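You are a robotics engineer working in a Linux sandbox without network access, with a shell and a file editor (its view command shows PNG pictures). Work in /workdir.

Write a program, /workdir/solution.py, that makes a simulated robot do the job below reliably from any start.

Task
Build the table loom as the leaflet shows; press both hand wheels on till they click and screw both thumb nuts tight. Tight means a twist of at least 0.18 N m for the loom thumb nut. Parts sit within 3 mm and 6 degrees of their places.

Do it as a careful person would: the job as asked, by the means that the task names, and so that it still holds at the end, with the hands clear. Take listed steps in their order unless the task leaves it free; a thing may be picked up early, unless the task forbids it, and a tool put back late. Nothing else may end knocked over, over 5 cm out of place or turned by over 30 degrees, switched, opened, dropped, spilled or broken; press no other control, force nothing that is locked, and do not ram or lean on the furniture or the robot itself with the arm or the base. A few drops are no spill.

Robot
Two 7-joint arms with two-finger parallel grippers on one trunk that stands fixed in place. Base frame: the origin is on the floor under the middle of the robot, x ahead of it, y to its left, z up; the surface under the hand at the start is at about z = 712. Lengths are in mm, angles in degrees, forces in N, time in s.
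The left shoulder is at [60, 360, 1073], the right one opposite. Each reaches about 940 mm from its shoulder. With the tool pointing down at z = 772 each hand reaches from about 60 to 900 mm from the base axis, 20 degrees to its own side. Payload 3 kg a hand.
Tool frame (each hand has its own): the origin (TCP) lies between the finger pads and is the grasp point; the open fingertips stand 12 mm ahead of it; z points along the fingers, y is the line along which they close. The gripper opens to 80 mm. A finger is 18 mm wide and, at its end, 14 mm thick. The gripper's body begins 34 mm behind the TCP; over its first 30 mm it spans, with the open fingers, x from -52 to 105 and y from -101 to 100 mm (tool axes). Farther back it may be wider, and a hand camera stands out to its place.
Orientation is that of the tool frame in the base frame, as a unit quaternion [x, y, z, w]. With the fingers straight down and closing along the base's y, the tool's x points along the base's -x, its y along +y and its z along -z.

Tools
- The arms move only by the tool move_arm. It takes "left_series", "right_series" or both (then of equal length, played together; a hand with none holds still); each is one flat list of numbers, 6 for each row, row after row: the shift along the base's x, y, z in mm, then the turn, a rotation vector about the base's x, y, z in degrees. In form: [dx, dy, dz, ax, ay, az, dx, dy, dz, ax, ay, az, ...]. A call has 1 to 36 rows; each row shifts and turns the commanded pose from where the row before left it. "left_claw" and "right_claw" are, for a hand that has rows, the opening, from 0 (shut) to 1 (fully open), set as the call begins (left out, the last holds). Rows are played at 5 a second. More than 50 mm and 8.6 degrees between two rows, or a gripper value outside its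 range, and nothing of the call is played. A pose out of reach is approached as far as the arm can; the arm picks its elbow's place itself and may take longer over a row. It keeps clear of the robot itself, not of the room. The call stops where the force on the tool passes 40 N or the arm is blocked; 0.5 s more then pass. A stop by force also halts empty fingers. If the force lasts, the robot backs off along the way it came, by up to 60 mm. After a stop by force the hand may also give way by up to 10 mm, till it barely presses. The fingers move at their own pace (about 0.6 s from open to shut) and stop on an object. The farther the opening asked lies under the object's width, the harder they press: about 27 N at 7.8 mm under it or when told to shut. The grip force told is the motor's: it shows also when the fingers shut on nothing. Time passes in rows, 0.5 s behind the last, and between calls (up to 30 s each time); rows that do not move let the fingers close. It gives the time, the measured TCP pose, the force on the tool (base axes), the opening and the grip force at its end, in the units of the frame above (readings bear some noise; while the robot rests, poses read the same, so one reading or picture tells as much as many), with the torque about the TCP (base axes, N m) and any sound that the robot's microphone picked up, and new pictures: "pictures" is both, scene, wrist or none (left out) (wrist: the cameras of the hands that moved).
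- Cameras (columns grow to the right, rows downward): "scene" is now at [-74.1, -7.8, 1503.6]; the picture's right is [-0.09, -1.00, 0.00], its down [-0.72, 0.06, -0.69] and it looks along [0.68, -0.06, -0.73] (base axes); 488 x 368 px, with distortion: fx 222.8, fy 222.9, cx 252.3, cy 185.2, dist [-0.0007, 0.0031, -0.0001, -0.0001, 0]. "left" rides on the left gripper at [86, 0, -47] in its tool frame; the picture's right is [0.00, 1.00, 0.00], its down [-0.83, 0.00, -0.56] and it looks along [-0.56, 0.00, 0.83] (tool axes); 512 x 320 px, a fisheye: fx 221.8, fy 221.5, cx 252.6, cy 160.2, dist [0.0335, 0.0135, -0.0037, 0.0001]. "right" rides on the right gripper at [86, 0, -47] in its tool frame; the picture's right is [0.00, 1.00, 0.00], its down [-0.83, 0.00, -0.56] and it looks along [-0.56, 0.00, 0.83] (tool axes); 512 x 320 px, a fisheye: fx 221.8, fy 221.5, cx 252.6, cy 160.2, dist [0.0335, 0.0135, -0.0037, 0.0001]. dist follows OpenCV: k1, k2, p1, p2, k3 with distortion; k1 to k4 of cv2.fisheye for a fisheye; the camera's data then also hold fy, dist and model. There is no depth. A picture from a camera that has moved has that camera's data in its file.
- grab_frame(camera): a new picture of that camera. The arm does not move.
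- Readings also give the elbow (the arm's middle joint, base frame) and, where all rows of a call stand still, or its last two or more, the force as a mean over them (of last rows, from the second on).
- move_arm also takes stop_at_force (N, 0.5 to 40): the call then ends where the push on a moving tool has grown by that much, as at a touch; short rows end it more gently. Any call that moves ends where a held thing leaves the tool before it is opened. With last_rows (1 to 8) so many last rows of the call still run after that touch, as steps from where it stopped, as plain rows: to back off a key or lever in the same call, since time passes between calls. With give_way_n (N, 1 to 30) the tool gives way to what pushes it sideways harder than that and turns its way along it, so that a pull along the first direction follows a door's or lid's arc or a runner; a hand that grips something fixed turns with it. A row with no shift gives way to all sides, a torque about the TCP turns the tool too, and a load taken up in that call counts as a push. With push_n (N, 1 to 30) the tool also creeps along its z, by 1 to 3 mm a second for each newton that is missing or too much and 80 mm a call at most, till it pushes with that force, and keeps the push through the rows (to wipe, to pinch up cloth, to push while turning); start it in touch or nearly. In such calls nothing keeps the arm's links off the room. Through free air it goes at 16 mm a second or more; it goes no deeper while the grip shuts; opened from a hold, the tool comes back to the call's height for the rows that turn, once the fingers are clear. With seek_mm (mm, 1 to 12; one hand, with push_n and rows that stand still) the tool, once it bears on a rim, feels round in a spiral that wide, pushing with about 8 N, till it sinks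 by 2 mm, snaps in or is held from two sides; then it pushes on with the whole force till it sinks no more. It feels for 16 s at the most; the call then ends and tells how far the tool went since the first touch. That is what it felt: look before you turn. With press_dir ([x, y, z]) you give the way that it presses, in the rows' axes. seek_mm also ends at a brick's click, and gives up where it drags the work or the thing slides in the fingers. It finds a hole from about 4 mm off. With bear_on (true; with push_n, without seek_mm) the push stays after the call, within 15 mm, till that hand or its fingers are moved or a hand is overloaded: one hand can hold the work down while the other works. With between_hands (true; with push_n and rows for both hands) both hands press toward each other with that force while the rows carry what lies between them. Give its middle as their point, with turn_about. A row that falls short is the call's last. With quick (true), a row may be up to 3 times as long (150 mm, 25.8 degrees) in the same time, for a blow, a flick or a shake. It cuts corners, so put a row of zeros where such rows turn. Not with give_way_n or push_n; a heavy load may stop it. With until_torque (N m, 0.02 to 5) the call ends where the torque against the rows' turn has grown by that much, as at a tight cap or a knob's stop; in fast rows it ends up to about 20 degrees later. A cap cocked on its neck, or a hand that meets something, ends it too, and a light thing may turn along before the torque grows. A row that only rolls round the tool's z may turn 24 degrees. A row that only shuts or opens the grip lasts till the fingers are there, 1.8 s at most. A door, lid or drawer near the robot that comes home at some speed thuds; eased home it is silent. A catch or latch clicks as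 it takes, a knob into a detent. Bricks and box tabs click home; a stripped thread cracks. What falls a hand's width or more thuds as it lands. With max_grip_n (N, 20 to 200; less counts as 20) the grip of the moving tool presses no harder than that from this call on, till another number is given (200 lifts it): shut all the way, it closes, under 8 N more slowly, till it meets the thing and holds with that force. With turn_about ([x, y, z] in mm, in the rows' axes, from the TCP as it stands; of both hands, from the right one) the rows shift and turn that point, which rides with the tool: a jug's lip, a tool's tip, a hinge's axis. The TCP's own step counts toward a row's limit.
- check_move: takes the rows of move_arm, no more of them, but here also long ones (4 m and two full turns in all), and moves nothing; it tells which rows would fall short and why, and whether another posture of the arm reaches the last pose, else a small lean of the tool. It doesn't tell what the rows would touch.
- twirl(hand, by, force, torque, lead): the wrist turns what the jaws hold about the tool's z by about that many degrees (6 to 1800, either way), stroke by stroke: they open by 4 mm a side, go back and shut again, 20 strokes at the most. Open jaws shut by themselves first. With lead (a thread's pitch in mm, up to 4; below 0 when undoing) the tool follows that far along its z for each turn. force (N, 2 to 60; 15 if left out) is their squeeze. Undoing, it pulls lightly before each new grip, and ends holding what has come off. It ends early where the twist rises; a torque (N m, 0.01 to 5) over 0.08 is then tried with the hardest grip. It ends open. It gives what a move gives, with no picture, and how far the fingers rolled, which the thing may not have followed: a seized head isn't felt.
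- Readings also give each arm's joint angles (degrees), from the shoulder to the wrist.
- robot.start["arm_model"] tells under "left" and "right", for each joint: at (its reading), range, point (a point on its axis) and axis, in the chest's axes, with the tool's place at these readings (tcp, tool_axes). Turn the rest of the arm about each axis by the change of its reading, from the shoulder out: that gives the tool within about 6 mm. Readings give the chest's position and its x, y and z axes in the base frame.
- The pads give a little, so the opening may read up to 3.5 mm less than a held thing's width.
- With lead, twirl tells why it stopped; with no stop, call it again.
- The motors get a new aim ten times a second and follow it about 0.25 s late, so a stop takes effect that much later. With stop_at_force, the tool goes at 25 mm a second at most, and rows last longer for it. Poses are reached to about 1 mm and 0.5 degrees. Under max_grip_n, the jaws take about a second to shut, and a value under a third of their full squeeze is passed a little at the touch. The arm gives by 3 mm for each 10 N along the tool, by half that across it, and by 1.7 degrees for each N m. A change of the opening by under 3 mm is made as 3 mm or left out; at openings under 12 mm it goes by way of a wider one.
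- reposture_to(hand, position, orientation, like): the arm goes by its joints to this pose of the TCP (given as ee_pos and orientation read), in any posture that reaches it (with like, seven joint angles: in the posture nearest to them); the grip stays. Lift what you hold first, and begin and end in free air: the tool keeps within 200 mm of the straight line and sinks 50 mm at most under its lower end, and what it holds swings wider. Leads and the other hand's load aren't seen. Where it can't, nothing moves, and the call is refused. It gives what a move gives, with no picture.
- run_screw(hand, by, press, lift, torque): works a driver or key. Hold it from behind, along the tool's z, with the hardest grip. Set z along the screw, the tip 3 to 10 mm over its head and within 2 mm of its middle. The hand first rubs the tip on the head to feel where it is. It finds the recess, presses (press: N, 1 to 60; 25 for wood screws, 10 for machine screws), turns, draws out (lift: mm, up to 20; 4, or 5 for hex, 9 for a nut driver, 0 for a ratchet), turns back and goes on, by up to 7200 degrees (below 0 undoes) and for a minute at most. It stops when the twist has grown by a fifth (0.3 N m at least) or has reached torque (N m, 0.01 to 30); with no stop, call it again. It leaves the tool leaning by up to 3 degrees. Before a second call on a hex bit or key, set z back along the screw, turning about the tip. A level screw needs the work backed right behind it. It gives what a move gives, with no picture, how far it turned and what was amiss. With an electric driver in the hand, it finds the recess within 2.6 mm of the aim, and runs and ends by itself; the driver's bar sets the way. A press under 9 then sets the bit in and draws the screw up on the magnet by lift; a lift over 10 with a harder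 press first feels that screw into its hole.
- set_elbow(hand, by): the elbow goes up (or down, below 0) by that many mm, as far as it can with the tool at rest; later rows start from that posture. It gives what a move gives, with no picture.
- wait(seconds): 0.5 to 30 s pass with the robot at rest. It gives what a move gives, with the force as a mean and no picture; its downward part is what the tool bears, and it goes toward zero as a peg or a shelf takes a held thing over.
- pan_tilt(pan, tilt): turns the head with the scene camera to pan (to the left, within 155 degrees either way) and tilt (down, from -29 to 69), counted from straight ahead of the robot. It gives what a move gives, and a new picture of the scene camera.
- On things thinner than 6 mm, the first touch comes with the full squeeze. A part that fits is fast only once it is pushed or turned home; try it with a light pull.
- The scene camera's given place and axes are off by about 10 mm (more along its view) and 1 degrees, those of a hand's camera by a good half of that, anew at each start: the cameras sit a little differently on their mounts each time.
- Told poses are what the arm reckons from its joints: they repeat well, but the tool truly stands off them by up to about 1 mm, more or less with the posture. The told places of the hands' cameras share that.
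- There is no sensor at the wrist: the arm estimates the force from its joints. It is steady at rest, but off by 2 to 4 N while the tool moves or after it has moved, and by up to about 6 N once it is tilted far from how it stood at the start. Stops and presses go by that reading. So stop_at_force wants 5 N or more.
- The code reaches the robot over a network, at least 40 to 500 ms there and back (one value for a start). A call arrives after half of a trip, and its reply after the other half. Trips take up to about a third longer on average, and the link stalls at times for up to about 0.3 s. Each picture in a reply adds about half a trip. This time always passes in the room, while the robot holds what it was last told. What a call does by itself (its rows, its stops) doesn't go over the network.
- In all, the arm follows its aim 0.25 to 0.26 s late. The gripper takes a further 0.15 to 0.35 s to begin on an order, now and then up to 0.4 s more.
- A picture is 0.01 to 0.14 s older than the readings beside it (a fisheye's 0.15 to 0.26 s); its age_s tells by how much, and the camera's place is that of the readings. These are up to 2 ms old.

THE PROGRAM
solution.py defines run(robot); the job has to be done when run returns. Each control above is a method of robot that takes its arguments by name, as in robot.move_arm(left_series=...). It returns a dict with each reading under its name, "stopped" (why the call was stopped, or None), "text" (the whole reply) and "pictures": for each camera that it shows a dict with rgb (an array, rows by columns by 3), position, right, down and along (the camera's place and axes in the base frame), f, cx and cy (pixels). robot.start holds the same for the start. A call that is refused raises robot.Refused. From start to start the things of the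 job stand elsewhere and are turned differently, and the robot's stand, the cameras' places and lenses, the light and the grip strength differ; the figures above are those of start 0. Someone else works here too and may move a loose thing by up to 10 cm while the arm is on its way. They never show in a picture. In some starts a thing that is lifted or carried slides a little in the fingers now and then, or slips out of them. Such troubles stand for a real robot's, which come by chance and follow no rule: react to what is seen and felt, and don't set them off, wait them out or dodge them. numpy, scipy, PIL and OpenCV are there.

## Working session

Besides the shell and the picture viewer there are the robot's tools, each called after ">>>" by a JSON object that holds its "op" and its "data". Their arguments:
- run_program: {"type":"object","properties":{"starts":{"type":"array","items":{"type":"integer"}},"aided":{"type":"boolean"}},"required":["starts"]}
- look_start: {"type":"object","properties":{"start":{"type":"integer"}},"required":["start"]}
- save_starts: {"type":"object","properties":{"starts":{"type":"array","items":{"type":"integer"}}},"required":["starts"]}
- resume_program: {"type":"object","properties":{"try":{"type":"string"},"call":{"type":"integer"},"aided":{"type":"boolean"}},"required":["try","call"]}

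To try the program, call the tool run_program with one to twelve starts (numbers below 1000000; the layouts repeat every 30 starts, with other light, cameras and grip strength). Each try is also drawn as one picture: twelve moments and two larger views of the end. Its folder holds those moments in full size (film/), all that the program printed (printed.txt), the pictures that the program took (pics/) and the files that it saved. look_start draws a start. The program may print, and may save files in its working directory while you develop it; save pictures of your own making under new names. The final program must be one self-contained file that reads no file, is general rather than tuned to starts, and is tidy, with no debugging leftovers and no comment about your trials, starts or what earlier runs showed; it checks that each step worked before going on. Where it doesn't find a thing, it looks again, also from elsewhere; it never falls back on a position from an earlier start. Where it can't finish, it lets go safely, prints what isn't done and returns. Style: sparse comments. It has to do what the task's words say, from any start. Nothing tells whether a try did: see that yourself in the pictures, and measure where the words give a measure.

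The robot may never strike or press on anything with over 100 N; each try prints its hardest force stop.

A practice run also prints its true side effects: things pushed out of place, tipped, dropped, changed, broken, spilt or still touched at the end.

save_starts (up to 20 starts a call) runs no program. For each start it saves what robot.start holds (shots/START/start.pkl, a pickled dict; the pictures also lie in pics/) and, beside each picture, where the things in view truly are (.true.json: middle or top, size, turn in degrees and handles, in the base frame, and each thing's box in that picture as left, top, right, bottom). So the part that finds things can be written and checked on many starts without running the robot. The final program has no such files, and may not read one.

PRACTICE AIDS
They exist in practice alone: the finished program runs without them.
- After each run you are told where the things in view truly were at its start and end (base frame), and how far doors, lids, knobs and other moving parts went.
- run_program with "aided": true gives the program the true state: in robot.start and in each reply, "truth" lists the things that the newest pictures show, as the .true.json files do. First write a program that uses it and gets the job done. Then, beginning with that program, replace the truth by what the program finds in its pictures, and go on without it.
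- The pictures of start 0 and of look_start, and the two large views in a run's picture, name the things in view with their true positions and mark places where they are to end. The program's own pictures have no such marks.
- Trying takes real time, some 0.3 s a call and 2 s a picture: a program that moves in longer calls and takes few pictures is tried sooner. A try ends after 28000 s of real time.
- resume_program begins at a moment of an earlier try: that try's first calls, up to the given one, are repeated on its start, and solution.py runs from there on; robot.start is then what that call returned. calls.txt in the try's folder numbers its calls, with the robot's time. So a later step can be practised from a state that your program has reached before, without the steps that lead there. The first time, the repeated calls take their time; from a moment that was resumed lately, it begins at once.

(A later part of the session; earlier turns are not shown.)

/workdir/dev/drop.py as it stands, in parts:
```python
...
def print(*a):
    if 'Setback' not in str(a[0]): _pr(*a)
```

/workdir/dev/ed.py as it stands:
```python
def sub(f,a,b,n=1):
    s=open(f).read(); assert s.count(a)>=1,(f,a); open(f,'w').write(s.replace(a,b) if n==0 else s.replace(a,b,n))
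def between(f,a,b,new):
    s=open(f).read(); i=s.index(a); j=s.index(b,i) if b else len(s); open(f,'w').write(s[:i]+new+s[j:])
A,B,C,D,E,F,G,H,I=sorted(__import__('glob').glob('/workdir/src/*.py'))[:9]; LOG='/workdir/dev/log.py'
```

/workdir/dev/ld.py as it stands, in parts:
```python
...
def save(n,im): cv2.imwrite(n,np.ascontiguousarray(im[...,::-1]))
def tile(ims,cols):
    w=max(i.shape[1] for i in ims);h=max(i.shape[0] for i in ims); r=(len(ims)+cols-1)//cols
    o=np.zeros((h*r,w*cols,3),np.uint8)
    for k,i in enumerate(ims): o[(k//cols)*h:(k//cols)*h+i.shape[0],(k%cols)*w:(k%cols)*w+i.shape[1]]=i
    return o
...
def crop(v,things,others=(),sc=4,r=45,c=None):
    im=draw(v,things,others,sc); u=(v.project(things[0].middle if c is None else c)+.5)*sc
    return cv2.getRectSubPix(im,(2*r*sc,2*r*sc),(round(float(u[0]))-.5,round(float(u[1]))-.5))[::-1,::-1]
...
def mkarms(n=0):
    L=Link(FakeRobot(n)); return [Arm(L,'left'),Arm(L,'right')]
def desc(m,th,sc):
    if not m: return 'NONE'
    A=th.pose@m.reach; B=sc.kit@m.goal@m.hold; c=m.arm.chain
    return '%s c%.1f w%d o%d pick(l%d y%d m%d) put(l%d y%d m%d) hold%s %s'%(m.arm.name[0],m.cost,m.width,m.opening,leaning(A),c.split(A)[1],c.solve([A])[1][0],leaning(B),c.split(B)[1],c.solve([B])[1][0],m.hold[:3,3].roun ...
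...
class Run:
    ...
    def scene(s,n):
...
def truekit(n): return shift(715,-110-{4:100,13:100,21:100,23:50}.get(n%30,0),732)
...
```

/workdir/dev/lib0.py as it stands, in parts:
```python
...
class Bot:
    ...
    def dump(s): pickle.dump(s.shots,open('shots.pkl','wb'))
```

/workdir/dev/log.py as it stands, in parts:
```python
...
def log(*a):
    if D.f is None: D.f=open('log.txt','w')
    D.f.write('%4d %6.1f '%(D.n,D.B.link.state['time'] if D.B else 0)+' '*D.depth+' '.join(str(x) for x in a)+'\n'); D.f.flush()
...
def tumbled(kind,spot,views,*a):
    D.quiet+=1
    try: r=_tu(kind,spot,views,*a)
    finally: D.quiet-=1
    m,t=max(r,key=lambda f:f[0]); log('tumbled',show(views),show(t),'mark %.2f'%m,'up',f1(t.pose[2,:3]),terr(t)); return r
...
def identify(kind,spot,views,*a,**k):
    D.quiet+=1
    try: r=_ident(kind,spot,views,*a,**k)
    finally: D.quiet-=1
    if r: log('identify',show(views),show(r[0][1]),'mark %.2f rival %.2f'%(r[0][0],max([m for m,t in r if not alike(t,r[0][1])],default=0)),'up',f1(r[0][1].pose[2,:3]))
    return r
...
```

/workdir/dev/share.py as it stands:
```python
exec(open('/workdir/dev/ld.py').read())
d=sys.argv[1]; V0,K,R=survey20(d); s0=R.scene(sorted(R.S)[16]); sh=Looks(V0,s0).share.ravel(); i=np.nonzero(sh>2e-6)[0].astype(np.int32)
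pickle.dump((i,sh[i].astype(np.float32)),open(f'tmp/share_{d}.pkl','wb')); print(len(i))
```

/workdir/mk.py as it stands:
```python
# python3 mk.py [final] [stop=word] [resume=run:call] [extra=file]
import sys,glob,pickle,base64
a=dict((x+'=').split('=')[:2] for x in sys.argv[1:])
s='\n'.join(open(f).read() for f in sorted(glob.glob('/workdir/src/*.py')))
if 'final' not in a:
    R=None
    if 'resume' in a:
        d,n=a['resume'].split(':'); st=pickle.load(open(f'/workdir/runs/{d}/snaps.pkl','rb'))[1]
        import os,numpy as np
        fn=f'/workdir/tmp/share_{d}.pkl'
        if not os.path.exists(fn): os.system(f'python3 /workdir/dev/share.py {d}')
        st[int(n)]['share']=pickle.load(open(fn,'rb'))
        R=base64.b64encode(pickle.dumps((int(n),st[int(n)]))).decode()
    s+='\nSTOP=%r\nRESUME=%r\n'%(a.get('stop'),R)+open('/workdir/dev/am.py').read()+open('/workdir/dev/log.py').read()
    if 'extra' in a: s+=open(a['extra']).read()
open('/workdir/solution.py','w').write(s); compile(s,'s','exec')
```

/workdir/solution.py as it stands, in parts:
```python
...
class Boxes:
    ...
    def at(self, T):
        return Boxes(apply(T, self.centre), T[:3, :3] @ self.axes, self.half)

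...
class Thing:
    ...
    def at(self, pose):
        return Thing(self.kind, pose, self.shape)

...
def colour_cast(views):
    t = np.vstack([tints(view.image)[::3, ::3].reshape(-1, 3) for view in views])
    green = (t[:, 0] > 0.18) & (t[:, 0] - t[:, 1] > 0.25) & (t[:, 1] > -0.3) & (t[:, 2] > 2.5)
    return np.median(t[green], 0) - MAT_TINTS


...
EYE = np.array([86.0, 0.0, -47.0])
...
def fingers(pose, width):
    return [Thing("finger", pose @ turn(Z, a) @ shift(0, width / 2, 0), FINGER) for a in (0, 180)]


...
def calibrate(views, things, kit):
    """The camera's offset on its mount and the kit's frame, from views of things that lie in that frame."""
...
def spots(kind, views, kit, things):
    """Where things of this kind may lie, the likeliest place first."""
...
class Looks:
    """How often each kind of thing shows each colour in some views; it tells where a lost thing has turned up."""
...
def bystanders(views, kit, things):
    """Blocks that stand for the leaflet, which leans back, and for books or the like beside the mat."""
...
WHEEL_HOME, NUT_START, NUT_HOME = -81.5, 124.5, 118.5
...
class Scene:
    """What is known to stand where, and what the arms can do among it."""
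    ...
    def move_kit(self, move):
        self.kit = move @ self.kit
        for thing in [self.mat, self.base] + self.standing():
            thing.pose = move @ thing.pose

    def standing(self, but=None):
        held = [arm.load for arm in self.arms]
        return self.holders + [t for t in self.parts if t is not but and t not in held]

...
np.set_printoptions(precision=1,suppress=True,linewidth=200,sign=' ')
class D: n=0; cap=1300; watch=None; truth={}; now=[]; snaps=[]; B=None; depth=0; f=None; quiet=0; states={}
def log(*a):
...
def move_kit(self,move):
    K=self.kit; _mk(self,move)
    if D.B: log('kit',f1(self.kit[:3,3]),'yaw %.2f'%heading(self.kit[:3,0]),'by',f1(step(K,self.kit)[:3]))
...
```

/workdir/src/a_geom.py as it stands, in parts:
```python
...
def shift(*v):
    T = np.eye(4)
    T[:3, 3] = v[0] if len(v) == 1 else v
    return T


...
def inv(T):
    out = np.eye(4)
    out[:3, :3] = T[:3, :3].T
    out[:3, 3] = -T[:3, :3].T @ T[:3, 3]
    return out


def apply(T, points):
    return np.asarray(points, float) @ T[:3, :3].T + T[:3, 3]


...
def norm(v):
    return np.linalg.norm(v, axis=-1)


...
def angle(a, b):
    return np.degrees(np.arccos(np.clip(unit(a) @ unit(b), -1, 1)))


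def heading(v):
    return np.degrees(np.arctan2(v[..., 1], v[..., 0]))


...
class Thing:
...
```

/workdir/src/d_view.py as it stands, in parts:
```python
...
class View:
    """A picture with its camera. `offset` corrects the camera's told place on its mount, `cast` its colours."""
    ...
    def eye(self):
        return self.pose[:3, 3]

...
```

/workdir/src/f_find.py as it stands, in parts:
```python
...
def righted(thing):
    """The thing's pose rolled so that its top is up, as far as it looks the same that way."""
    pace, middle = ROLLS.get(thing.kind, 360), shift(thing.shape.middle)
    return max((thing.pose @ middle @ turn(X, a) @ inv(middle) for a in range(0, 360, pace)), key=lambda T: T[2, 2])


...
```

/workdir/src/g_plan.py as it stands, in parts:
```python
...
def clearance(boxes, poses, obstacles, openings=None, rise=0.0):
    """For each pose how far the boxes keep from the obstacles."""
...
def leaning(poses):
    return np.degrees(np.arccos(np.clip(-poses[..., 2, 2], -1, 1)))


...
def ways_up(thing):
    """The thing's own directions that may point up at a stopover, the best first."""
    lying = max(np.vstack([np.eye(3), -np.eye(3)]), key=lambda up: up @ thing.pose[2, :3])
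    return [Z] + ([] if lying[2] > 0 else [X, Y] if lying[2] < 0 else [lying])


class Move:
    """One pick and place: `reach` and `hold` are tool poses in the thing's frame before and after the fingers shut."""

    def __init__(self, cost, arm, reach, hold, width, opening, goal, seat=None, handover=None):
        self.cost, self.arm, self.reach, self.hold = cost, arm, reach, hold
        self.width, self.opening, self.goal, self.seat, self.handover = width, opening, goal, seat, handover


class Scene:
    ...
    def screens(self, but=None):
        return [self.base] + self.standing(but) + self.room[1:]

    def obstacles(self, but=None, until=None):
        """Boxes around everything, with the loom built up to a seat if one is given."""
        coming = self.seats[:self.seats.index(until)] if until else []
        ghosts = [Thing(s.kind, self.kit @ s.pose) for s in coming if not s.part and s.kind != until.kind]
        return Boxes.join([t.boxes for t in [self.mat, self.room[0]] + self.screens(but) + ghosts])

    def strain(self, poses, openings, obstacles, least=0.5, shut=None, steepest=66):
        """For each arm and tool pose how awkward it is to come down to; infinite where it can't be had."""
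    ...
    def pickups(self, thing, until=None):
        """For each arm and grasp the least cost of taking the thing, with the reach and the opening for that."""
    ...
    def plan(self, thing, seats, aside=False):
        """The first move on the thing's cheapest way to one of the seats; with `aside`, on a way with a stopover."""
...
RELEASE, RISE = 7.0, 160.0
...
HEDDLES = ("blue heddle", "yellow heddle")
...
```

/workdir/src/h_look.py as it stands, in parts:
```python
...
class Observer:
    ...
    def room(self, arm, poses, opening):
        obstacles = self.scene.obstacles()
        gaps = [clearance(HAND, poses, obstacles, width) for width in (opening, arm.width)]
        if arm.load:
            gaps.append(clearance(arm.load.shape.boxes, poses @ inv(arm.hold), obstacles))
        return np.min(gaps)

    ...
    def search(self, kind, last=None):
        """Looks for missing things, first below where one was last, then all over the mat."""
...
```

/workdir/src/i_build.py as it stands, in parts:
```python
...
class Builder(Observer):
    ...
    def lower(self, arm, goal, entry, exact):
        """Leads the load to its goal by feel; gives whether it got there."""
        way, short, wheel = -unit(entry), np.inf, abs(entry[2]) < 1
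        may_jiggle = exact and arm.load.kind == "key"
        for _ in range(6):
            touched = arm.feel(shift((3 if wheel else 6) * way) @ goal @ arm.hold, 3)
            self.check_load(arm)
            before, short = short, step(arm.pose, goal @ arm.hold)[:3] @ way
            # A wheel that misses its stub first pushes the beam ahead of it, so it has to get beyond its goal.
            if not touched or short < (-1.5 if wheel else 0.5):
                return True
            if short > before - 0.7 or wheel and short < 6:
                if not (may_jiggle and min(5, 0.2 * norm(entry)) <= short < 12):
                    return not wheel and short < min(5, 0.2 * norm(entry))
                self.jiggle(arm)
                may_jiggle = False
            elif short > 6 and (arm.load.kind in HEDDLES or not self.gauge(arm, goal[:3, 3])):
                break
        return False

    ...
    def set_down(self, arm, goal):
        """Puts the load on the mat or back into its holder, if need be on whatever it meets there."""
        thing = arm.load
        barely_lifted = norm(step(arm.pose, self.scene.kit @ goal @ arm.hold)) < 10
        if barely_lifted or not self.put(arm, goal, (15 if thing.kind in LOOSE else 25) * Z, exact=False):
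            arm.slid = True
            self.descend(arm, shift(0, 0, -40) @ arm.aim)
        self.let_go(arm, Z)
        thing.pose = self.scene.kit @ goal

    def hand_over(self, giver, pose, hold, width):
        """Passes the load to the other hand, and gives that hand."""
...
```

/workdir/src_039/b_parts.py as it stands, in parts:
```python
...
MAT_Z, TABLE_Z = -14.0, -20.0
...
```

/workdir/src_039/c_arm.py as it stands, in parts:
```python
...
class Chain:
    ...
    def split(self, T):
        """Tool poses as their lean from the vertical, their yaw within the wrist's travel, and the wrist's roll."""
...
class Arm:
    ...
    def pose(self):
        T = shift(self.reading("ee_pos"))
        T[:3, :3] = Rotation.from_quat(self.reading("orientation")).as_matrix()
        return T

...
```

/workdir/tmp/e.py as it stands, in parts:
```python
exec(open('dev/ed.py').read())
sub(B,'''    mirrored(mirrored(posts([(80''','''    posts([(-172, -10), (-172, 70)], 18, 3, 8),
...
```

View /workdir/tmp/a.png

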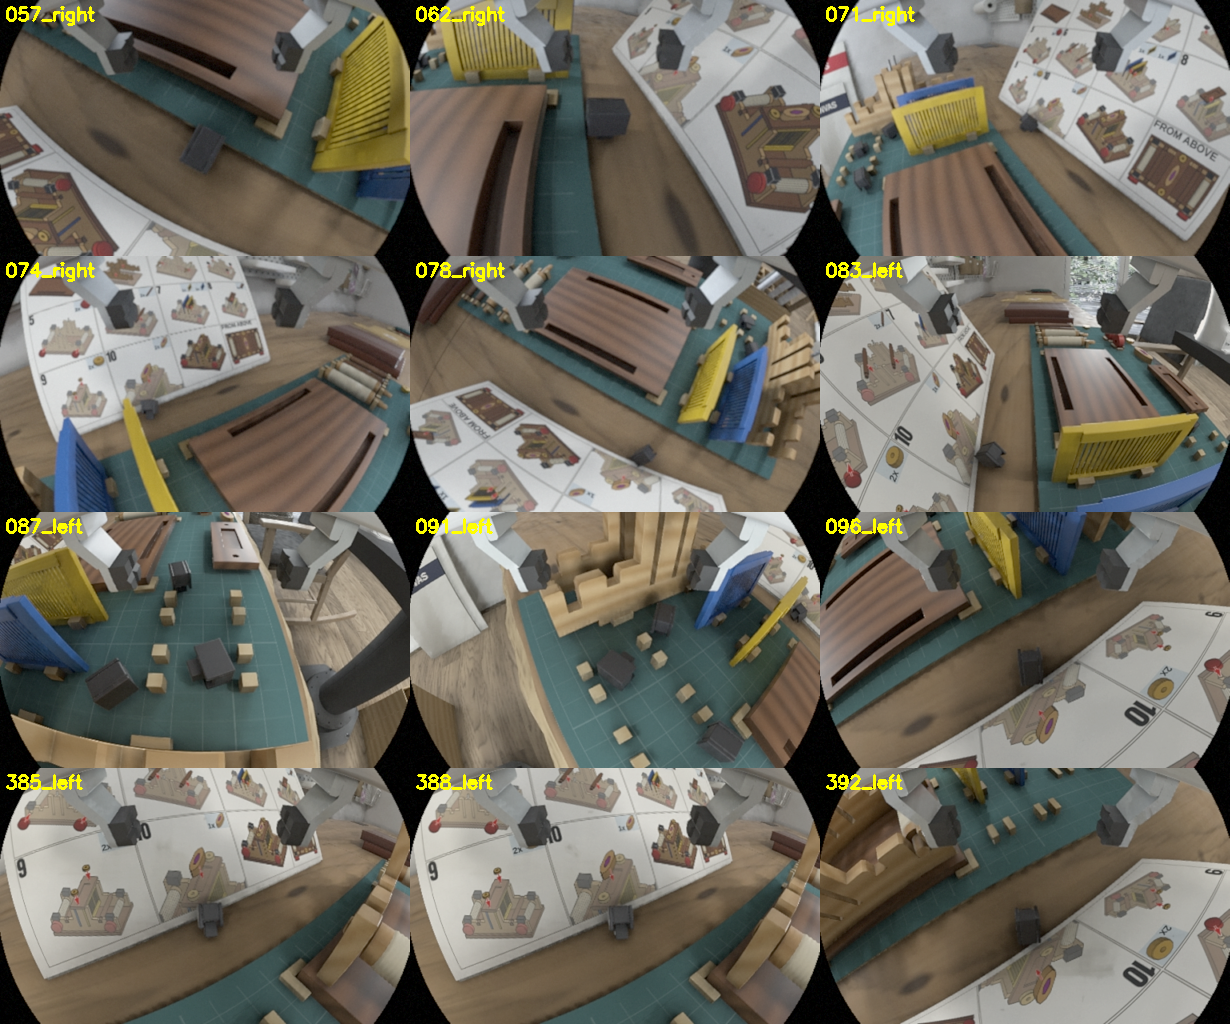

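```bash
cd /workdir && export OMP_NUM_THREADS=1 OPENBLAS_NUM_THREADS=1; grep "=====" runs/040_start221/log.txt | head -16 | cut -c1-60 | tr '\n' ';'; cat > dev/t46.py <<'EOF'
exec(open('/workdir/dev/ld.py').read())
R=Run('040_start221'); N=sorted(R.S); sc=R.scene(N[18])
def ext(d,n,sc):
    f=glob.glob(f'runs/{d}/pics/{n:03d}_*.png')[0]; p=json.load(open(f[:-3]+'json')); p['rgb']=cv2.imread(f)[...,::-1]
    a=sc.arms['right' in f]; return View(p,a.offset,a.cast,[])
sc.parts=[t for t in sc.parts if not(t.kind=='key' and apply(inv(sc.kit),t.middle)[0]>50)]
for t in sc.room[1:]: print(t.kind,(inv(sc.kit)@t.pose)[:3].round(2).tolist(),t.shape.corners.min(0),t.shape.corners.max(0))
V=[ext('039_start221',n,sc) for n in (78,83,96)]
F=identify('key',np.array([867,36,725.]),V,sc.kit,sc.screens())
for m,t in F[:4]: print(round(m,2),t.middle,t.pose[2,:3],heading(t.pose[:3,0]))
F2=tumbled('key',np.array([867,36,725.]),V,sc.kit,sc.screens())
for m,t in F2[:3]: print('T',round(m,2),t.middle,t.pose[2,:3],heading(t.pose[:3,0]))
th=F[0][1]; sc.parts.append(th)
print('gap',clearance(th.shape.boxes,[th.pose],sc.room[1].boxes),clearance(th.shape.boxes,[shift(0,0,25)@th.pose],sc.obstacles(th),None,RISE))
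for k in range(4):
    th.setbacks=k; print(k,sc.pickups(th)[0].min(1))
save('tmp/a.png',tile([crop(v,[th]+sc.room[1:2],sc=4,r=50,c=th.middle) for v in V],3))
pickle.dump(th.pose,open('tmp/key221.pkl','wb'))
EOF
python3 dev/t46.py
```

```text
  34   61.5 ===== near side cpu 26; 142  290.6 ===== near side cpu 107; 169  347.2 ===== far side cpu 124; 191  392.1 ===== left beam cpu 131; 209  421.2 ===== right beam cpu 133; 227  445.9 ===== far left key cpu 134; 254  496.7 ===== far left key cpu 140; 272  533.0 ===== far left key cpu 144; 288  561.9 ===== far left key cpu 146; 306  598.7 ===== far left key cpu 149; 324  629.3 ===== left wheel cpu 151; 343  656.6 ===== left wheel cpu 152; 370  697.5 ===== right wheel cpu 153; 388  724.1 ===== right wheel cpu 154; 416  768.9 ===== left rod cpu 155; 445  811.5 ===== right rod cpu 157;bystander [[0.88, -0.07, 0.47, 177.64], [0.06, 1.0, 0.03, 12.29], [-0.47, 0.0, 0.88, -19.72]] [   0.   -146.46    0.  ] [200.   285.77 330.  ]
bystander [[-0.01, 1.0, -0.0, -3.89], [-1.0, -0.01, -0.0, -423.63], [-0.0, 0.0, 1.0, -19.72]] [-10.   -64.27   0.  ] [200.   186.79  60.  ]
0.95 [867.34  36.34 725.46] [0.69 0.02 0.73] 156.47993956393637
0.92 [869.65  35.7  725.64] [-0. -0.  1.] -21.68763630221431
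0.92 [867.31  36.32 725.41] [0.69 0.03 0.72] 155.96956686453717
0.91 [871.6   34.96 725.75] [0. 0. 1.] 158.24486491277418
T 0.97 [867.34  36.32 725.34] [0.68 0.02 0.73] 156.41689023306915
T 0.95 [867.36  36.31 725.38] [0.68 0.03 0.73] 156.34697460949664
T 0.96 [867.42  36.32 725.26] [0.68 0.02 0.73] 156.92643916170502
gap [2.81] [14.54]
0 [inf inf]
1 [inf inf]
2 [inf inf]
3 [inf inf]
```

```bash
cd /workdir && export OMP_NUM_THREADS=1 OPENBLAS_NUM_THREADS=1; cat > dev/t47.py <<'EOF'
exec(open('/workdir/dev/ld.py').read())
R=Run('040_start221'); N=sorted(R.S)
def pinches(sc,thing,n=20000):
    dice=np.random.default_rng(0)
    Rm=Rotation.from_quat(dice.standard_normal((n,4))).as_matrix(); Rm=Rm[Rm[:,2,2]<-0.42]
    pts=apply(thing.pose,thing.shape.corners)-thing.middle
    loc=pts@Rm  # n, k, 3
    lo,hi=loc.min(1),loc.max(1)
    off=np.c_[dice.uniform(-6,6,len(Rm)),(lo+hi)[:,1]/2,-dice.uniform(2,11,len(Rm))]
    P=np.tile(np.eye(4),(len(Rm),1,1)); P[:,:3,:3]=Rm; P[:,:3,3]=thing.middle+(Rm@off[...,None])[...,0]
    w=(hi-lo)[:,1]; skew=np.degrees(np.arccos(np.abs(Rm[:,:,1]@thing.pose[:3,:3]).max(1)))
    c=sc.strain(P,w+6,sc.obstacles(thing),0.5,w-6)
    return c,P,w,skew,off
for n,slid in ((40,0),(40,1),(260,1)):
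    sc=R.scene(min(x for x in N if x>=n))
    sc.parts=[t for t in sc.parts if not(t.kind=='key' and apply(inv(sc.kit),t.middle)[0]>80)]
    th=Thing('key',pickle.load(open('tmp/key221.pkl','rb'))); sc.parts.append(th)
    if slid:
        for t in sc.parts:
            if t.kind in HEDDLES: t.pose=sc.kit@shift(-58,225 if 'blue' in t.kind else 167.5,MAT_Z)
    out=[]
    for k in (0,3): th.setbacks=k; out.append(sc.pickups(th)[0].min(1))
    t0=time.time(); c,P,w,sk,off=pinches(sc,th); print(n,slid,out,np.isfinite(c).sum(1),'%.1fs'%(time.time()-t0))
    for k,j in np.dstack(np.unravel_index(np.argsort(c+sk/15,None),c.shape))[0][:4]:
        if np.isfinite(c[k,j]): print('   ',k,round(c[k,j],1),'skew',round(sk[j]),'w',round(w[j]),'lean',round(leaning(P[j])),'y',P[j,:3,1],'x',P[j,:3,0],off[j])
EOF
python3 dev/t47.py
```

```text
40 0 [array([inf, inf]), array([inf, inf])] [0 0] 1.1s
40 1 [array([3.64,  inf]), array([3.42,  inf])] [4 0] 1.0s
    0 2.9 skew 3 w 20 lean 42 y [-0.35 -0.94 -0.03] x [ 0.69 -0.28  0.67] [  5.64  -0.08 -10.2 ]
    0 2.3 skew 33 w 32 lean 38 y [ 0.19 -0.98  0.07] x [0.77 0.19 0.61] [ 0.46  1.56 -9.22]
    0 2.8 skew 28 w 28 lean 44 y [ 0.07 -0.97  0.22] x [0.72 0.2  0.66] [  4.49   1.68 -10.49]
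    0 4.0 skew 10 w 23 lean 32 y [-0.21 -0.98  0.  ] x [ 0.83 -0.18  0.53] [ 1.14  0.39 -3.37]
260 1 [array([4.01,  inf]), array([3.56,  inf])] [0 0] 1.4s
```

```bash
cd /workdir && export OMP_NUM_THREADS=1 OPENBLAS_NUM_THREADS=1; cat > dev/t48.py <<'EOF'
exec(open('/workdir/dev/ld.py').read())
R=Run('040_start221'); N=sorted(R.S)
def ext(d,n,sc):
    f=glob.glob(f'runs/{d}/pics/{n:03d}_*.png')[0]; p=json.load(open(f[:-3]+'json')); p['rgb']=cv2.imread(f)[...,::-1]
    a=sc.arms['right' in f]; return View(p,a.offset,a.cast,[])
sc=R.scene(min(x for x in N if x>=306))
print([(t.kind,apply(inv(sc.kit),t.middle).round()) for t in sc.parts if t.kind=='key'],[str(s) for s in sc.seats if s.part])
for a in sc.arms: a.load=None
sc.parts=[t for t in sc.parts if not(t.kind=='key' and t not in [s.part for s in sc.seats])]
for t in sc.parts:
    if t.kind in HEDDLES: t.pose=sc.kit@shift(-58,225 if 'blue' in t.kind else 167.5,MAT_Z)
th=Thing('key',pickle.load(open('tmp/key221.pkl','rb'))); sc.parts.append(th)
seats=[s for s in sc.seats if s.kind=='key' and not s.part]
print(sc.pickups(th)[0].min(1),desc(sc.plan(th,seats),th,sc))
for ns in ((385,388),(385,388,392),(385,388,392,394),(398,401,405,407)):
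    V=[ext('039_start221',n,sc) for n in ns]
    F=identify('key',np.array([867,36,725.]),V,sc.kit,sc.screens(th))
    for m,t in F[:3]:
        th.pose=t.pose; print(ns,round(m,2),t.middle,t.pose[2,:3],round(heading(t.pose[:3,0])),sc.pickups(th)[0].min(1))
EOF
python3 dev/t48.py
```

```text
[('key', array([ 61., -99.,  51.])), ('key', array([ -60., -100.,   51.])), ('key', array([-170., -310.,   -1.])), ('key', array([-60., 100.,  51.]))] ['near side', 'far side', 'left beam', 'right beam', 'near left key', 'near right key']
[3.94  inf] NONE
(385, 388) 1.29 [866.4   36.88 727.53] [ 0.72 -0.03  0.69] 158 [6.25  inf]
(385, 388) 1.16 [864.51  35.91 729.03] [ 0.71 -0.1   0.7 ] -29 [5.24  inf]
(385, 388) 1.13 [867.11  34.63 726.17] [0.68 0.07 0.73] 139 [5.45  inf]
(385, 388, 392) 1.14 [867.34  36.38 726.97] [ 0.7  -0.01  0.72] 157 [5.5 inf]
(385, 388, 392) 0.92 [866.67  34.89 727.21] [0.66 0.07 0.74] 141 [4.93  inf]
(385, 388, 392) 0.84 [867.49  36.48 726.92] [0.7  0.02 0.72] -24 [3.65  inf]
(385, 388, 392, 394) 1.09 [867.57  36.24 726.96] [ 0.69 -0.01  0.72] 157 [4.46  inf]
(385, 388, 392, 394) 1.09 [867.57  36.23 727.  ] [ 0.69 -0.01  0.73] 156 [4.31  inf]
(385, 388, 392, 394) 0.87 [866.83  34.7  727.05] [0.67 0.09 0.74] 141 [4.15  inf]
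(398, 401, 405, 407) 1.01 [867.18  35.95 725.76] [0.69 0.04 0.72] 153 [4.27  inf]
(398, 401, 405, 407) 0.99 [867.18  35.95 725.75] [0.7  0.04 0.72] 154 [4.33  inf]
(398, 401, 405, 407) 0.99 [867.16  35.95 725.76] [0.7  0.04 0.72] 153 [4.31  inf]
```

```bash
cd /workdir && export OMP_NUM_THREADS=1 OPENBLAS_NUM_THREADS=1; cat > tmp/e1.py <<'EOF'
exec(open('dev/ed.py').read())
between(G,'''    lying = max(np.vstack''','''

class Move''','''    up = thing.pose[2, :3]
    ways = [Z] + ([axis for axis in (X, -X, Y, -Y) if axis @ up > 0.5] or [X, Y] * int(up[2] < 0))
    return ways + [up] * all(angle(up, way) > 8 for way in ways)
''')
sub(I,'''        thing.pose = self.scene.kit @ goal

''','''        thing.pose, thing.sure = self.scene.kit @ goal, thing.sure and np.abs(goal[2, :3]).max() > 0.999

''')
sub(I,'''        may_jiggle = exact and arm.load.kind == "key"
''','''        may_jiggle = exact and arm.load.kind == "key"
        slack = 6 if arm.load.kind == "side" else min(5, 0.2 * norm(entry))
''')
sub(I,'''                if not (may_jiggle and min(5, 0.2 * norm(entry)) <= short < 12):
                    return not wheel and short < min(5, 0.2 * norm(entry))''','''                if not (may_jiggle and slack <= short < 12):
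                    return not wheel and short < slack''')
EOF
python3 tmp/e1.py; python3 dev/t48.py | head -2; cat > dev/t49.py <<'EOF'
exec(open('/workdir/dev/ld.py').read())
def noways(pat):
    for d in sorted(glob.glob('runs/'+pat)):
        if not os.path.exists(d+'/log.txt') or not os.path.exists(d+'/snaps.pkl'): continue
        L=open(d+'/log.txt').read().split('\n'); seen=[]
        for i,l in enumerate(L):
            if 'TROUBLE no way to take' in l:
                c=[x for x in L[:i] if ' carry ' in x][-1]; kind=l.split('take the ')[1].strip()
                ins=[x for x in L[:i] if ('inspect -> '+kind in x or ' carry '+kind in x)][-1]
                p=np.array(re.search(r'\[(.*?)\]',ins)[1].split(),float)
                if any(k==kind and norm(p-q)<10 for k,q in seen): continue
                nxt=[x for x in L[i:] if '=====' in x][:1]
                if not nxt: continue
                seen.append((kind,p)); yield d[5:],kind,p,int(nxt[0].split()[0])
def state_scene(d,n):
    R=Run(d); st=pickle.load(open(R.d+'/snaps.pkl','rb'))[1][n]; R.S[-1]=dict(state=st,arm='left'); return R.scene(-1)
if __name__=='__main__':
  for d,kind,p,n in noways(sys.argv[1]):
    sc=state_scene(d,n); T=[t for t in sc.parts if t.kind==kind]
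    if not T: continue
    th=min(T,key=lambda t:norm(apply(inv(sc.kit),t.middle)-p)); th.setbacks=3; th.pose=righted(th)
    seats=[s for s in sc.seats if s.kind==kind and not s.part] or [s for s in sc.seats if s.kind==kind]
    print(d,n,kind,apply(inv(sc.kit),th.middle).round(),'up',th.pose[2,:3],'lift',clearance(th.shape.boxes,[shift(0,0,25)@th.pose],sc.obstacles(th),None,RISE).round(1),sc.pickups(th)[0].min().round(1),desc(sc.plan(th,seats),th,sc)[:60],flush=True)
EOF
python3 dev/t49.py '03[2-8]*'
```

```text
[('key', array([ 61., -99.,  51.])), ('key', array([ -60., -100.,   51.])), ('key', array([-170., -310.,   -1.])), ('key', array([-60., 100.,  51.]))] ['near side', 'far side', 'left beam', 'right beam', 'near left key', 'near right key']
[3.94  inf] l c10.8 w18 o38 pick(l31 y-189 m4) put(l14 y-90 m41) hold[8. 0. 7.] ('stage', [-170.0, 290.0, -1.0], 90)
034_start185 120 side [-49. 434.  -2.] up [ 0.11  0.98 -0.19] lift [16.] 4.8 l c9.7 w68 o84 pick(l41 y89 m35) put(l60 y-90 m40) hold[ 0. 
034_start188 198 key [-136.  270.   -1.] up [-0.  0. -1.] lift [16.] 1.8 l c10.0 w18 o38 pick(l0 y-137 m47) put(l179 y-45 m-1) hold[0
036_start200 484 bar [-173.   30.   -1.] up [ 0.   -0.02  1.  ] lift [16.] 1.2 r c1.7 w52 o68 pick(l1 y89 m46) put(l0 y0 m31) hold[ 0. -0. 
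036_start202 452 bar [-173.   30.   -1.] up [ 0. -0.  1.] lift [16.] 0.7 r c1.2 w52 o68 pick(l0 y90 m47) put(l0 y180 m31) hold[ 0. -0
036_start203 256 wheel [-125. -175.    1.] up [-1.   -0.    0.01] lift [16.] 1.1 r c9.0 w39 o55 pick(l29 y41 m18) put(l61 y188 m14) hold[-7. 
036_start204 365 wheel [ -69. -171.   -4.] up [1.   0.   0.02] lift [8.] 4.1 r c29.7 w39 o55 pick(l1 y29 m44) put(l0 y139 m43) hold[ 8. -
038_start1 438 rod [  13. -138.   -5.] up [ 0.01 -0.01  1.  ] lift [5.8] inf NONE
038_start1 627 nut [-25. -54.   6.] up [ 0.  0. -1.] lift [14.8] inf NONE
038_start10 210 beam [   3. -112.  -13.] up [0.11 0.   0.99] lift [-13.5] inf NONE
038_start10 231 beam [  -8. -112.  -13.] up [-0.03  0.    1.  ] lift [-14.6] inf NONE
038_start2 293 key [156. 144.  -7.] up [-0. -0. -1.] lift [14.8] inf NONE
038_start2 476 wheel [ -73. -168.   -6.] up [-1. -0.  0.] lift [8.8] 4.3 r c10.3 w39 o55 pick(l14 y29 m35) put(l87 y-24 m-1) hold[-8.
038_start2 643 yellow heddle [-65. 152.  23.] up [-0.    0.49  0.87] lift [10.2] 3.3 r c4.4 w9 o16 pick(l29 y-27 m36) put(l0 y0 m32) hold[ 0.  0.
038_start4 497 nut [-45. -70.  12.] up [1. 0. 0.] lift [-10.3] inf NONE
038_start5 449 rod [  10. -118.   -9.] up [ 0.01 -0.    1.  ] lift [-10.4] inf NONE
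038_start5 466 rod [  -3. -118.  -11.] up [0. 0. 1.] lift [-10.4] inf NONE
038_start6 279 wheel [-86.  27.   2.] up [-0.95  0.    0.3 ] lift [-1.6] inf NONE
038_start6 954 nut [-10. -28.  18.] up [ 1.    0.03 -0.05] lift [-4.7] inf NONE
038_start6 970 nut [ -9. -25.   6.] up [-0.  0.  1.] lift [-13.6] inf NONE
038_start6 1019 nut [  0. -26.  12.] up [-0.05  0.08 -1.  ] lift [-12.8] inf NONE
```

```bash
cd /workdir && cat > dev/t50.py <<'EOF'
import glob,re
for f in sorted(glob.glob('runs/0[34]*_start*/log.txt')):
    L=open(f).read().split('\n')
    for i,l in enumerate(L):
        if 'watch' in l and re.search(r'key\[-?[56]\d, -?(9\d|10\d), \d+\] t(\d\d)',l):
            j=max(k for k in range(i) if ' screw ' in L[k] and '->' not in L[k]); e=min(k for k in range(i,len(L)) if 'screw ->' in L[k])
            print(f[5:-8],L[j].split('screw')[1][:20],'call',int(l.split()[0])-int(L[j].split()[0]),'of',int(L[e].split()[0])-int(L[j].split()[0]),l.split(']',1)[1][:100])
EOF
python3 dev/t50.py; grep -l "near nut" runs/03[24689]*/log.txt | wc -l; grep -c "key does not sit" runs/03[69]*/printed.txt | grep -v ":0"
```

```text
032_start171  right far nut [777. call 16 of 66  key[60, 103, 54] t20
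032_start174  right far nut [777. call 12 of 67  key[60, -103, 54] t21
034_start175  right far nut [777. call 65 of 70  key[60, 99, 55] t19
034_start177  right near nut [657 call 28 of 70  beam[-10, -100, 29] t90 key[59, -103, 58] t71 key[59, 101, 50] t0
034_start189  right far nut [778. call 68 of 68  blue[-1, 16, 58] t0 key[59, -103, 54] t17
038_start1  right far nut [776. call 67 of 67  side[61, 0, 57] t1 beam[-10, -101, 30] t91 key[55, -95, 51] t54 bar[2, 1, 108] t1
040_start215  right far nut [777. call 20 of 69  key[59, -104, 55] t23
040_start215  right far nut [777. call 32 of 69  key[59, -102, 55] t18
37
runs/036_start208/printed.txt:1
runs/039_start216/printed.txt:2
runs/039_start220/printed.txt:1
```

```bash
cd /workdir && python3 - <<'EOF'
L=[l.split() for l in open('runs/039_start216/calls.txt')]
print(L[0],L[1],L[-1]); g=[int(l[0]) for l in L if l[-1]=='grab_frame']; print([x for x in g if x>480][:70])
import glob,os
P=sorted(int(os.path.basename(p).split('_')[0]) for p in glob.glob('runs/039_start216/pics/*.png'))
print([x for x in P if x>480][:70])
EOF
grep "=====" runs/038_start1/log.txt | sed -n '/nut/,$p' | cut -c1-50 | tr '\n' ';'; echo; grep "=====\|review" runs/034_start177/log.txt | sed -n '/nut/,$p' | cut -c1-50 | tr '\n' ';'
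```

```text
['1', '2.8', 's', 'move_arm'] ['2', '4.5', 's', 'move_arm'] ['1246', '2225.1', 's', 'move_arm']
[540, 543, 546, 549, 556, 558, 563, 565, 638, 641, 649, 651, 660, 664, 668, 672, 676, 680, 684, 688, 692, 696, 700, 704, 713, 717, 719, 721, 727, 731, 735, 743, 745, 750, 753, 755, 757, 759, 762, 766, 769, 771, 773, 775, 779, 781, 785, 788, 790, 792, 794, 797, 800, 803, 805, 807, 809, 811, 813, 815, 817, 820, 822, 824, 826, 828, 830, 832, 834, 837]
[482, 486, 490, 493, 495, 502, 504, 509, 511, 587, 590, 593, 596, 604, 606, 611, 613, 689, 692, 700, 702, 711, 716, 720, 724, 728, 732, 736, 740, 744, 748, 752, 757, 766, 770, 772, 774, 780, 784, 788, 796, 799, 804, 807, 809, 811, 813, 816, 820, 823, 825, 827, 829, 833, 836, 840, 843, 845, 847, 849, 852, 855, 858, 860, 862, 864, 866, 868, 870, 872]
 599 1186.2 ===== far nut cpu 174; 615 1217.9 ===== far nut cpu 177; 627 1247.6 ===== far nut cpu 195; 633 1274.6 ===== far nut cpu 211; 653 1327.5 ===== far nut cpu 215; 727 1525.9 ===== near nut cpu 216; 734 1540.0 ===== near nut cpu 232; 740 1567.3 ===== near nut cpu 249; 748 1597.1 ===== near nut cpu 263; 754 1622.9 ===== near nut cpu 280; 762 1653.3 ===== near nut cpu 297; 768 1681.7 ===== near nut cpu 315; 776 1712.9 ===== near nut cpu 331; 782 1739.4 ===== near nut cpu 346; 790 1768.0 ===== near nut cpu 361; 796 1794.4 ===== near nut cpu 376; 804 1822.0 ===== shuttle cpu 389; 821 1871.1 ===== shuttle cpu 391; 865 1954.5 ===== shuttle cpu 395; 899 2019.5 ===== shuttle cpu 396; 934 2085.9 ===== shuttle cpu 398; 968 2150.6 ===== shuttle cpu 400;1003 2216.5 ===== shuttle cpu 401;1038 2283.8 ===== shuttle cpu 403;1073 2349.5 ===== shuttle cpu 405;1108 2415.1 ===== shuttle cpu 406;1142 2479.8 ===== shuttle cpu 408;
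 484  889.0 ===== far nut cpu 113; 502  919.6 ===== far nut cpu 116; 577 1115.0 ===== near nut cpu 117; 595 1144.3 ===== near nut cpu 119; 672 1349.6  review; 685 1365.4 ===== shuttle cpu 122;
```

```bash
cd /workdir && export OMP_NUM_THREADS=1 OPENBLAS_NUM_THREADS=1; cat > dev/fake.py <<'EOF'
# python3 dev/fake.py RUN_startS call ndone : state for resuming a run of the final build, the first ndone seats filled
exec(open('/workdir/dev/ld.py').read())
d,n,nd=sys.argv[1],int(sys.argv[2]),int(sys.argv[3]); start=int(d.split('start')[1])
M=shift(EYE); M[:3,:3]=Rotation.from_matrix(np.array([[0,1,0],[-.83,0,-.56],[-.56,0,.83]]).T).as_matrix()
P=[p for p in sorted(glob.glob(f'runs/{d}/pics/*.png'),key=lambda f:int(os.path.basename(f).split('_')[0])) if 'scene' not in p and not os.path.basename(p).startswith('000')][:16]
sc=Scene(truekit(start),mkarms(start%30)); views=[]
for a in sc.arms:
    own=[]
    for f in [p for p in P if a.name in p]:
        p=json.load(open(f[:-3]+'json')); p['rgb']=cv2.imread(f)[...,::-1]; v=View(p); v.fingers=fingers(v.told@inv(M),80); own.append(v)
    a.cast=colour_cast(own)
    for v in own: v.cast=a.cast
    a.offset,kit,s=calibrate(own,[t.at(inv(sc.kit)@t.pose) for t in [sc.mat,sc.base]+sc.standing()],sc.kit); sc.move_kit(kit@inv(sc.kit)); views+=own; print(len(own),s,kit[:3,3])
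sc.room[0].pose=sc.kit; sc.room[1:]=bystanders(views,sc.kit,sc.standing())
for kind,c in (('key',4),('nut',2),('shuttle',1)):
    F=[identify(kind,s,sorted(views,key=lambda v:norm(v.eye-s))[:3],sc.kit,sc.screens())[0] for _,s in spots(kind,views,sc.kit,sc.standing())[:c+1]]
    for m,t in sorted(F,key=lambda f:-f[0])[:c]: t.sure=False; sc.parts.append(t)
sh=Looks(views,sc).share.ravel(); i=np.nonzero(sh>2e-6)[0].astype(np.int32); pickle.dump((i,sh[i].astype(np.float32)),open(f'tmp/share_{d}.pkl','wb'))
used=[]
for k,s in enumerate(sc.seats[:nd]):
    if s.kind=='wheel': s.pose[0,3]=WHEEL_HOME
    if s.kind=='nut': s.pose[2,3]=NUT_HOME
    s.part=next(t for t in sc.parts if t.kind==s.kind and t not in used); used.append(s.part); s.part.pose=sc.kit@s.pose; s.done=k<len(sc.seats)-1
S=dict(kit=sc.kit,parts=[(t.kind,t.pose,t.sure,t.handled) for t in sc.parts],room=[(t.kind,t.pose,t.shape.pieces) for t in sc.room],
    seats=[(sc.parts.index(x.part) if x.part else None,x.done,x.pose.copy()) for x in sc.seats],lost=[],arms=[(a.offset,a.cast,None,None,a.pose,80) for a in sc.arms])
pickle.dump(([],{n:S}),open(f'runs/{d}/snaps.pkl','wb'))
EOF
python3 dev/fake.py 039_start216 660 99 && python3 mk.py resume=039_start216:660 && sed -i 's/cap=1300/cap=900/' solution.py
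```

```text
8 0.6090608827324591 [ 714.49 -110.9   732.94]
8 0.6693051531066512 [ 714.61 -109.98  732.59]
```

>>> {"op": "resume_program", "data": {"try": "039_start216", "call": 660, "aided": true}}

```text
start 216: the program ran to its end; ended at 1587 s after 240 calls; force stops 0; side effects: loom key3 is still touched; picture: runs/041_start216/film.png
truly, at the start (base frame, mm): loom side middle [665.0, 235.0, 784.0], turned 0.0 degrees; loom side middle [665.0, 175.0, 784.0], turned 0.0 degrees; loom beam middle [727.0, -284.0, 731.0], turned -90.0 degrees; loom rod middle [735.0, -404.0, 726.0], turned -90.0 degrees; blue heddle middle [740.0, 115.0, 757.0], turned -90.0 degrees; loom beam middle [727.0, -344.0, 731.0], turned -90.0 degrees; loom rod middle [735.0, -454.0, 726.0], turned -90.0 degrees; yellow heddle middle [740.0, 60.0, 757.0], turned -90.0 degrees; bearing key middle [630.0, 73.0, 731.0], turned 119.0 degrees; bearing key middle [514.0, 35.0, 731.0], turned -171.0 degrees; bearing key middle [585.0, 42.0, 731.0], turned -102.0 degrees; bearing key middle [595.0, -207.0, 731.0], turned 51.0 degrees; loom top bar middle [543.0, -80.0, 731.0], turned 0.0 degrees; loom shuttle middle [613.0, -286.0, 726.0], turned 179.0 degrees; loom hand wheel middle [580.0, -284.0, 738.0], turned -90.0 degrees; loom thumb nut middle [699.0, -498.0, 719.0], turned 1.0 degrees
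truly, at the end (base frame, mm): loom side middle [802.0, -116.0, 794.0], turned 73.0 degrees; loom side middle [687.0, -81.0, 790.0], turned -107.0 degrees; loom beam middle [767.0, -1.0, 766.0], turned -107.0 degrees; loom rod middle [763.0, -40.0, 778.0], turned -107.0 degrees; blue heddle middle [749.0, -84.0, 795.0], turned -107.0 degrees; loom beam middle [709.0, -192.0, 764.0], turned -107.0 degrees; loom rod middle [727.0, -158.0, 777.0], turned -108.0 degrees; yellow heddle middle [740.0, -114.0, 795.0], turned -107.0 degrees; bearing key middle [715.0, -127.0, 744.0], turned -111.0 degrees; bearing key middle [746.0, 204.0, 731.0], turned -169.0 degrees; bearing key middle [655.0, -176.0, 785.0], turned -107.0 degrees; bearing key middle [787.0, -11.0, 892.0], turned -91.0 degrees; loom top bar middle [743.0, -98.0, 843.0], turned -106.0 degrees; loom shuttle middle [743.0, -99.0, 851.0], turned 74.0 degrees; loom hand wheel middle [697.0, 21.0, 764.0], turned -108.0 degrees; loom thumb nut middle [685.0, -81.0, 852.0], turned 52.0 degrees
Setback: the key does not sit right.
Setback: the key does not sit right.
Setback: the key does not go in.
Setback: the key does not go in.
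CAP
```

```bash
cd /workdir && W=190 ./L 041_start216 660 800 | grep -v "track\|shows_seated -> True" | cut -c1-190 | head -120
```

```text
660 ===== shuttle
662 review
665 shows_seated -> False !!
669 shows_seated -> False !!
673 shows_seated -> False !!
673 !! TROUBLE the key does not sit right
681 shows_seated -> False !!
685 shows_seated -> False !!
689 shows_seated -> False !!
689 !! TROUBLE the key does not sit right
689 wound right False [-26.0, 59.0, 52.0, 84.0, -48.0, 63.0, -144.0] [12.0, 44.0, 0, 87.0, 0, 51.0, -168.0]
693 ===== far left key
693 carry key[52.7 100.5 50.5] 
693 inspect key[52.7 100.5 50.5]
693 wound right False [-39.0, 46.0, 57.0, 114.0, -50.0, 51.0, -134.0] [14.0, 27.0, 0, 117.0, 1.0, 38.0, -166.0]
697 wound right False [0, 68.0, 48.0, 61.0, -47.0, 70.0, -136.0] [27.0, 57.0, 1.0, 63.0, 1.0, 62.0, -153.0]
701 identify (v697,v701) key[52.9 100.0 49.4] mark 0.89 rival 0.69 up [0 -0.2 1.0]
701 tumbled (v697,v701) key[54.2 100.1 51.0] mark 1.16 up [0 0.5 0.9] TRUE err[-0.8 -0.2 0.8] yaw 89.0/90 tilt 29.6/29
701 inspect -> key[54.2 100.1 51.0] up[0 0.5 0.9]TRUE err[-0.8 -0.2 0.8] yaw 89.0/90 tilt 29.6/29
701 plan -> l c6.5 w18 o45 pick(l35 y-120 m21) put(l29 y-90 m17) hold[-4.0 0 11.9] far left key
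701 grasp key[54.2 100.1 51.0] move
707 . l [768.3 -6.5 795.2] F [1.9 -2.7 -0.7] w 45.2 
709 . l [766.0 -6.9 815.4] F [-3.2 -3.4 -9.6] w 22.5 
709 set_down left [-170.0 -70.0 -1.0]
709 put left [-170.0 -70.0 -1.0] [0 0 15.0] exact=False
713 gauge key v713 marks 0.88 0.87 0.92 [0.5 0.3 0.7 0 -0.2 0] MOVED SLID TRUE err[0 1.0 2.0] yaw 30.2/10 tilt 0.3/7
715 gauge key v715 marks 0.90 0.85 0.96 [-0.1 -0.2 0.2 0 0.2 0] MOVED SLID TRUE err[0 1.0 1.8] yaw 29.7/10 tilt 0.1/7
717 . l [542.0 -177.3 745.2] F [-2.1 -2.4 2.1] w 17.8 touch
718 . l [541.8 -177.3 745.2] F [-2.1 -2.3 1.4] w 17.8 touch
718 lower -> True miss[-0.7 -0.1 1.5 0 0 0]
720 ===== far left key
720 carry key[-170.0 -70.0 -1.0] 
720 inspect key[-170.0 -70.0 -1.0]
726 identify (v722,v726) key[-170.9 -72.3 -0.3] mark 1.43 rival 0.80 up [0 0 1.0]
726 inspect -> key[-170.9 -72.3 -0.3] up[0 0 1.0]TRUE err[-0.5 0.3 1.4] yaw 7.4/8 tilt 0/0
726 plan -> l c2.0 w18 o34 pick(l15 y7 m29) put(l14 y-91 m9) hold[-1.3 0 9.8] far left key
726 grasp key[-170.9 -72.3 -0.3] move
730 . l [548.2 -180.0 741.7] F [-0.6 -1.6 -0.1] w 34.0 
732 . l [548.5 -180.4 766.9] F [-1.2 -2.1 -1.6] w 17.5 
732 put left [60.0 100.0 51.0] [0 0 19.0]
736 gauge key v736 marks 1.27 1.13 1.20 [-0.6 0 -0.2 0 0.1 0]   TRUE err[0.5 0.7 2.0] yaw 88.7/89 tilt 0.2/1
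738 gauge key v738 marks 1.25 1.07 1.27 [0.5 0 0 0 0 0]   TRUE err[-0.1 0.5 1.4] yaw 89.2/89 tilt 0.2/1
740 . l [783.1 -10.0 803.3] F [1.0 -1.4 0.8] w 17.5 touch
741 gauge key v741 marks 1.15 1.01 1.17 [-0.7 -0.1 0.2 0.1 -0.6 0]   TRUE err[0 0 1.4] yaw 89.1/89 tilt 0.6/0
742 . l [783.4 -10.0 803.3] F [1.0 -1.4 1.5] w 17.5 touch
742 jiggle left
744 . l [783.8 -10.1 803.4] F [-0.2 -1.9 0.3] w 17.5 touch
744 lower -> False miss[0.5 -0.7 10.7 -0.6 0.2 -0.1] !!
745 . l [783.6 -10.5 811.8] F [0.2 -2.6 -0.2] w 17.5 
747 gauge key v747 marks 1.22 1.06 1.27 [0.6 0.2 0 -0.1 0.5 0.1]   TRUE err[-0.2 0.3 1.5] yaw 89.0/89 tilt 0.8/1
749 . l [783.4 -10.5 803.2] F [-1.0 -1.4 -0.6] w 17.5 touch
750 gauge key v750 marks 1.10 0.97 1.11 [-0.4 0.1 -0.2 0 -0.5 0]   TRUE err[-0.5 -0.1 1.4] yaw 88.9/89 tilt 0.2/0
751 . l [783.9 -10.9 803.2] F [-0.2 -1.6 -0.4] w 17.5 touch
751 jiggle left
753 . l [783.5 -10.5 803.2] F [0.8 -1.2 0.7] w 17.5 touch
753 lower -> False miss[0.3 -0.5 10.6 0 0.2 -0.2] !!
754 . l [783.2 -10.5 811.3] F [-0.5 -2.2 -1.8] w 17.5 
756 gauge key v756 marks 1.23 1.06 1.24 [0.3 -0.3 0.1 0.1 0.2 0]   TRUE err[0.3 0.6 1.6] yaw 89.0/89 tilt 0.9/1
758 . l [782.1 -10.4 803.3] F [1.4 -2.3 1.6] w 17.5 touch
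759 gauge key v759 marks 1.10 1.00 1.12 [-0.2 0.3 0.2 -0.1 -0.2 0.1]   TRUE err[0.2 0 1.2] yaw 88.9/89 tilt 0/0
760 . l [781.9 -10.9 803.3] F [0.4 -2.5 2.1] w 17.5 touch
760 jiggle left
762 . l [781.7 -10.2 803.3] F [0.5 -2.3 0.3] w 17.5 touch
762 lower -> False miss[0.5 -0.3 10.5 0.1 -0.1 0.1] !!
763 . l [782.0 -10.3 811.6] F [-0.1 -1.0 -1.3] w 17.5 
765 gauge key v765 marks 1.28 1.13 1.29 [0 -0.4 0 0.1 0.1 -0.1]   TRUE err[-0.3 0.2 1.1] yaw 89.2/89 tilt 0.2/0
767 . l [786.5 -9.5 803.3] F [0 -2.7 1.5] w 17.5 touch
768 gauge key v768 marks 1.08 0.95 1.17 [-0.3 -0.1 -0.2 0 0 0]   TRUE err[0.1 -0.3 1.4] yaw 89.2/89 tilt 0.2/0
769 . l [786.8 -9.5 803.3] F [0.5 -2.8 0.3] w 17.5 touch
769 jiggle left
771 . l [786.5 -9.6 803.3] F [-0.3 -1.2 0.8] w 17.5 touch
771 lower -> False miss[0.6 0 11.0 0.6 0.2 0.3] !!
772 . l [786.1 -9.5 811.1] F [1.2 -0.9 -0.3] w 17.5 
774 gauge key v774 marks 1.28 1.11 1.32 [0.1 0.3 0.1 -0.1 -0.1 0.1]   TRUE err[0.4 -0.3 1.7] yaw 88.8/89 tilt 0.2/0
776 . l [784.0 -12.1 803.4] F [1.2 -1.2 0.7] w 17.5 touch
777 gauge key v777 marks 1.18 1.00 1.21 [0.1 -0.1 0.1 0 0 0]   TRUE err[-0.1 0.3 1.3] yaw 89.2/89 tilt 0.4/1
778 . l [783.9 -12.0 803.4] F [-0.3 -1.1 0.7] w 17.5 touch
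778 jiggle left
780 . l [783.9 -11.9 803.2] F [-0.3 -2.8 -0.1] w 17.5 touch
780 lower -> False miss[0.6 -0.4 10.4 0.1 -0.1 0.4] !!
781 . l [783.5 -11.7 811.3] F [-0.1 -1.9 -0.6] w 17.5 
783 gauge key v783 marks 1.28 1.11 1.29 [0.2 0.2 -0.2 0 0.2 0]   TRUE err[0.4 0.3 1.9] yaw 89.4/89 tilt 0.3/0
785 . l [783.4 -8.4 803.6] F [-0.7 -1.5 0.9] w 17.5 touch
786 gauge key v786 marks 1.07 0.97 1.06 [0.1 -0.1 0.2 0 0.1 0]   TRUE err[-0.6 0.3 1.4] yaw 89.0/89 tilt 0.4/0
787 . l [784.5 -8.2 803.3] F [0 -1.9 -0.5] w 17.5 touch
787 jiggle left
789 . l [784.4 -8.6 803.4] F [-0.8 -0.9 -0.2] w 17.5 touch
789 lower -> False miss[1.2 -0.3 10.6 0.2 0.2 0.2] !!
790 . l [783.5 -9.0 811.6] F [-0.1 -1.7 -1.5] w 17.5 
790 !! TROUBLE the key does not go in
790 set_down left [-170.0 -70.0 -1.0]
790 put left [-170.0 -70.0 -1.0] [0 0 15.0] exact=False
794 gauge key v794 marks 1.43 1.26 1.52 [-0.5 -0.6 0.2 0.2 -0.4 -0.1] MOVED SLID TRUE err[0 -0.9 1.0] yaw 148.8/149 tilt 0.5/0
796 gauge key v796 marks 1.50 1.30 1.52 [0.2 0.2 0 -0.1 0 0] MOVED SLID TRUE err[-0.3 0 0.8] yaw 148.9/149 tilt 0.4/1
798 . l [553.9 -175.6 741.9] F [-0.5 -1.2 0.5] w 17.5 touch
799 . l [553.9 -175.7 741.9] F [-0.7 -1.4 0.6] w 17.5 touch
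799 lower -> True miss[0.3 0.1 0.9 -0.1 0.2 -0.1]
```

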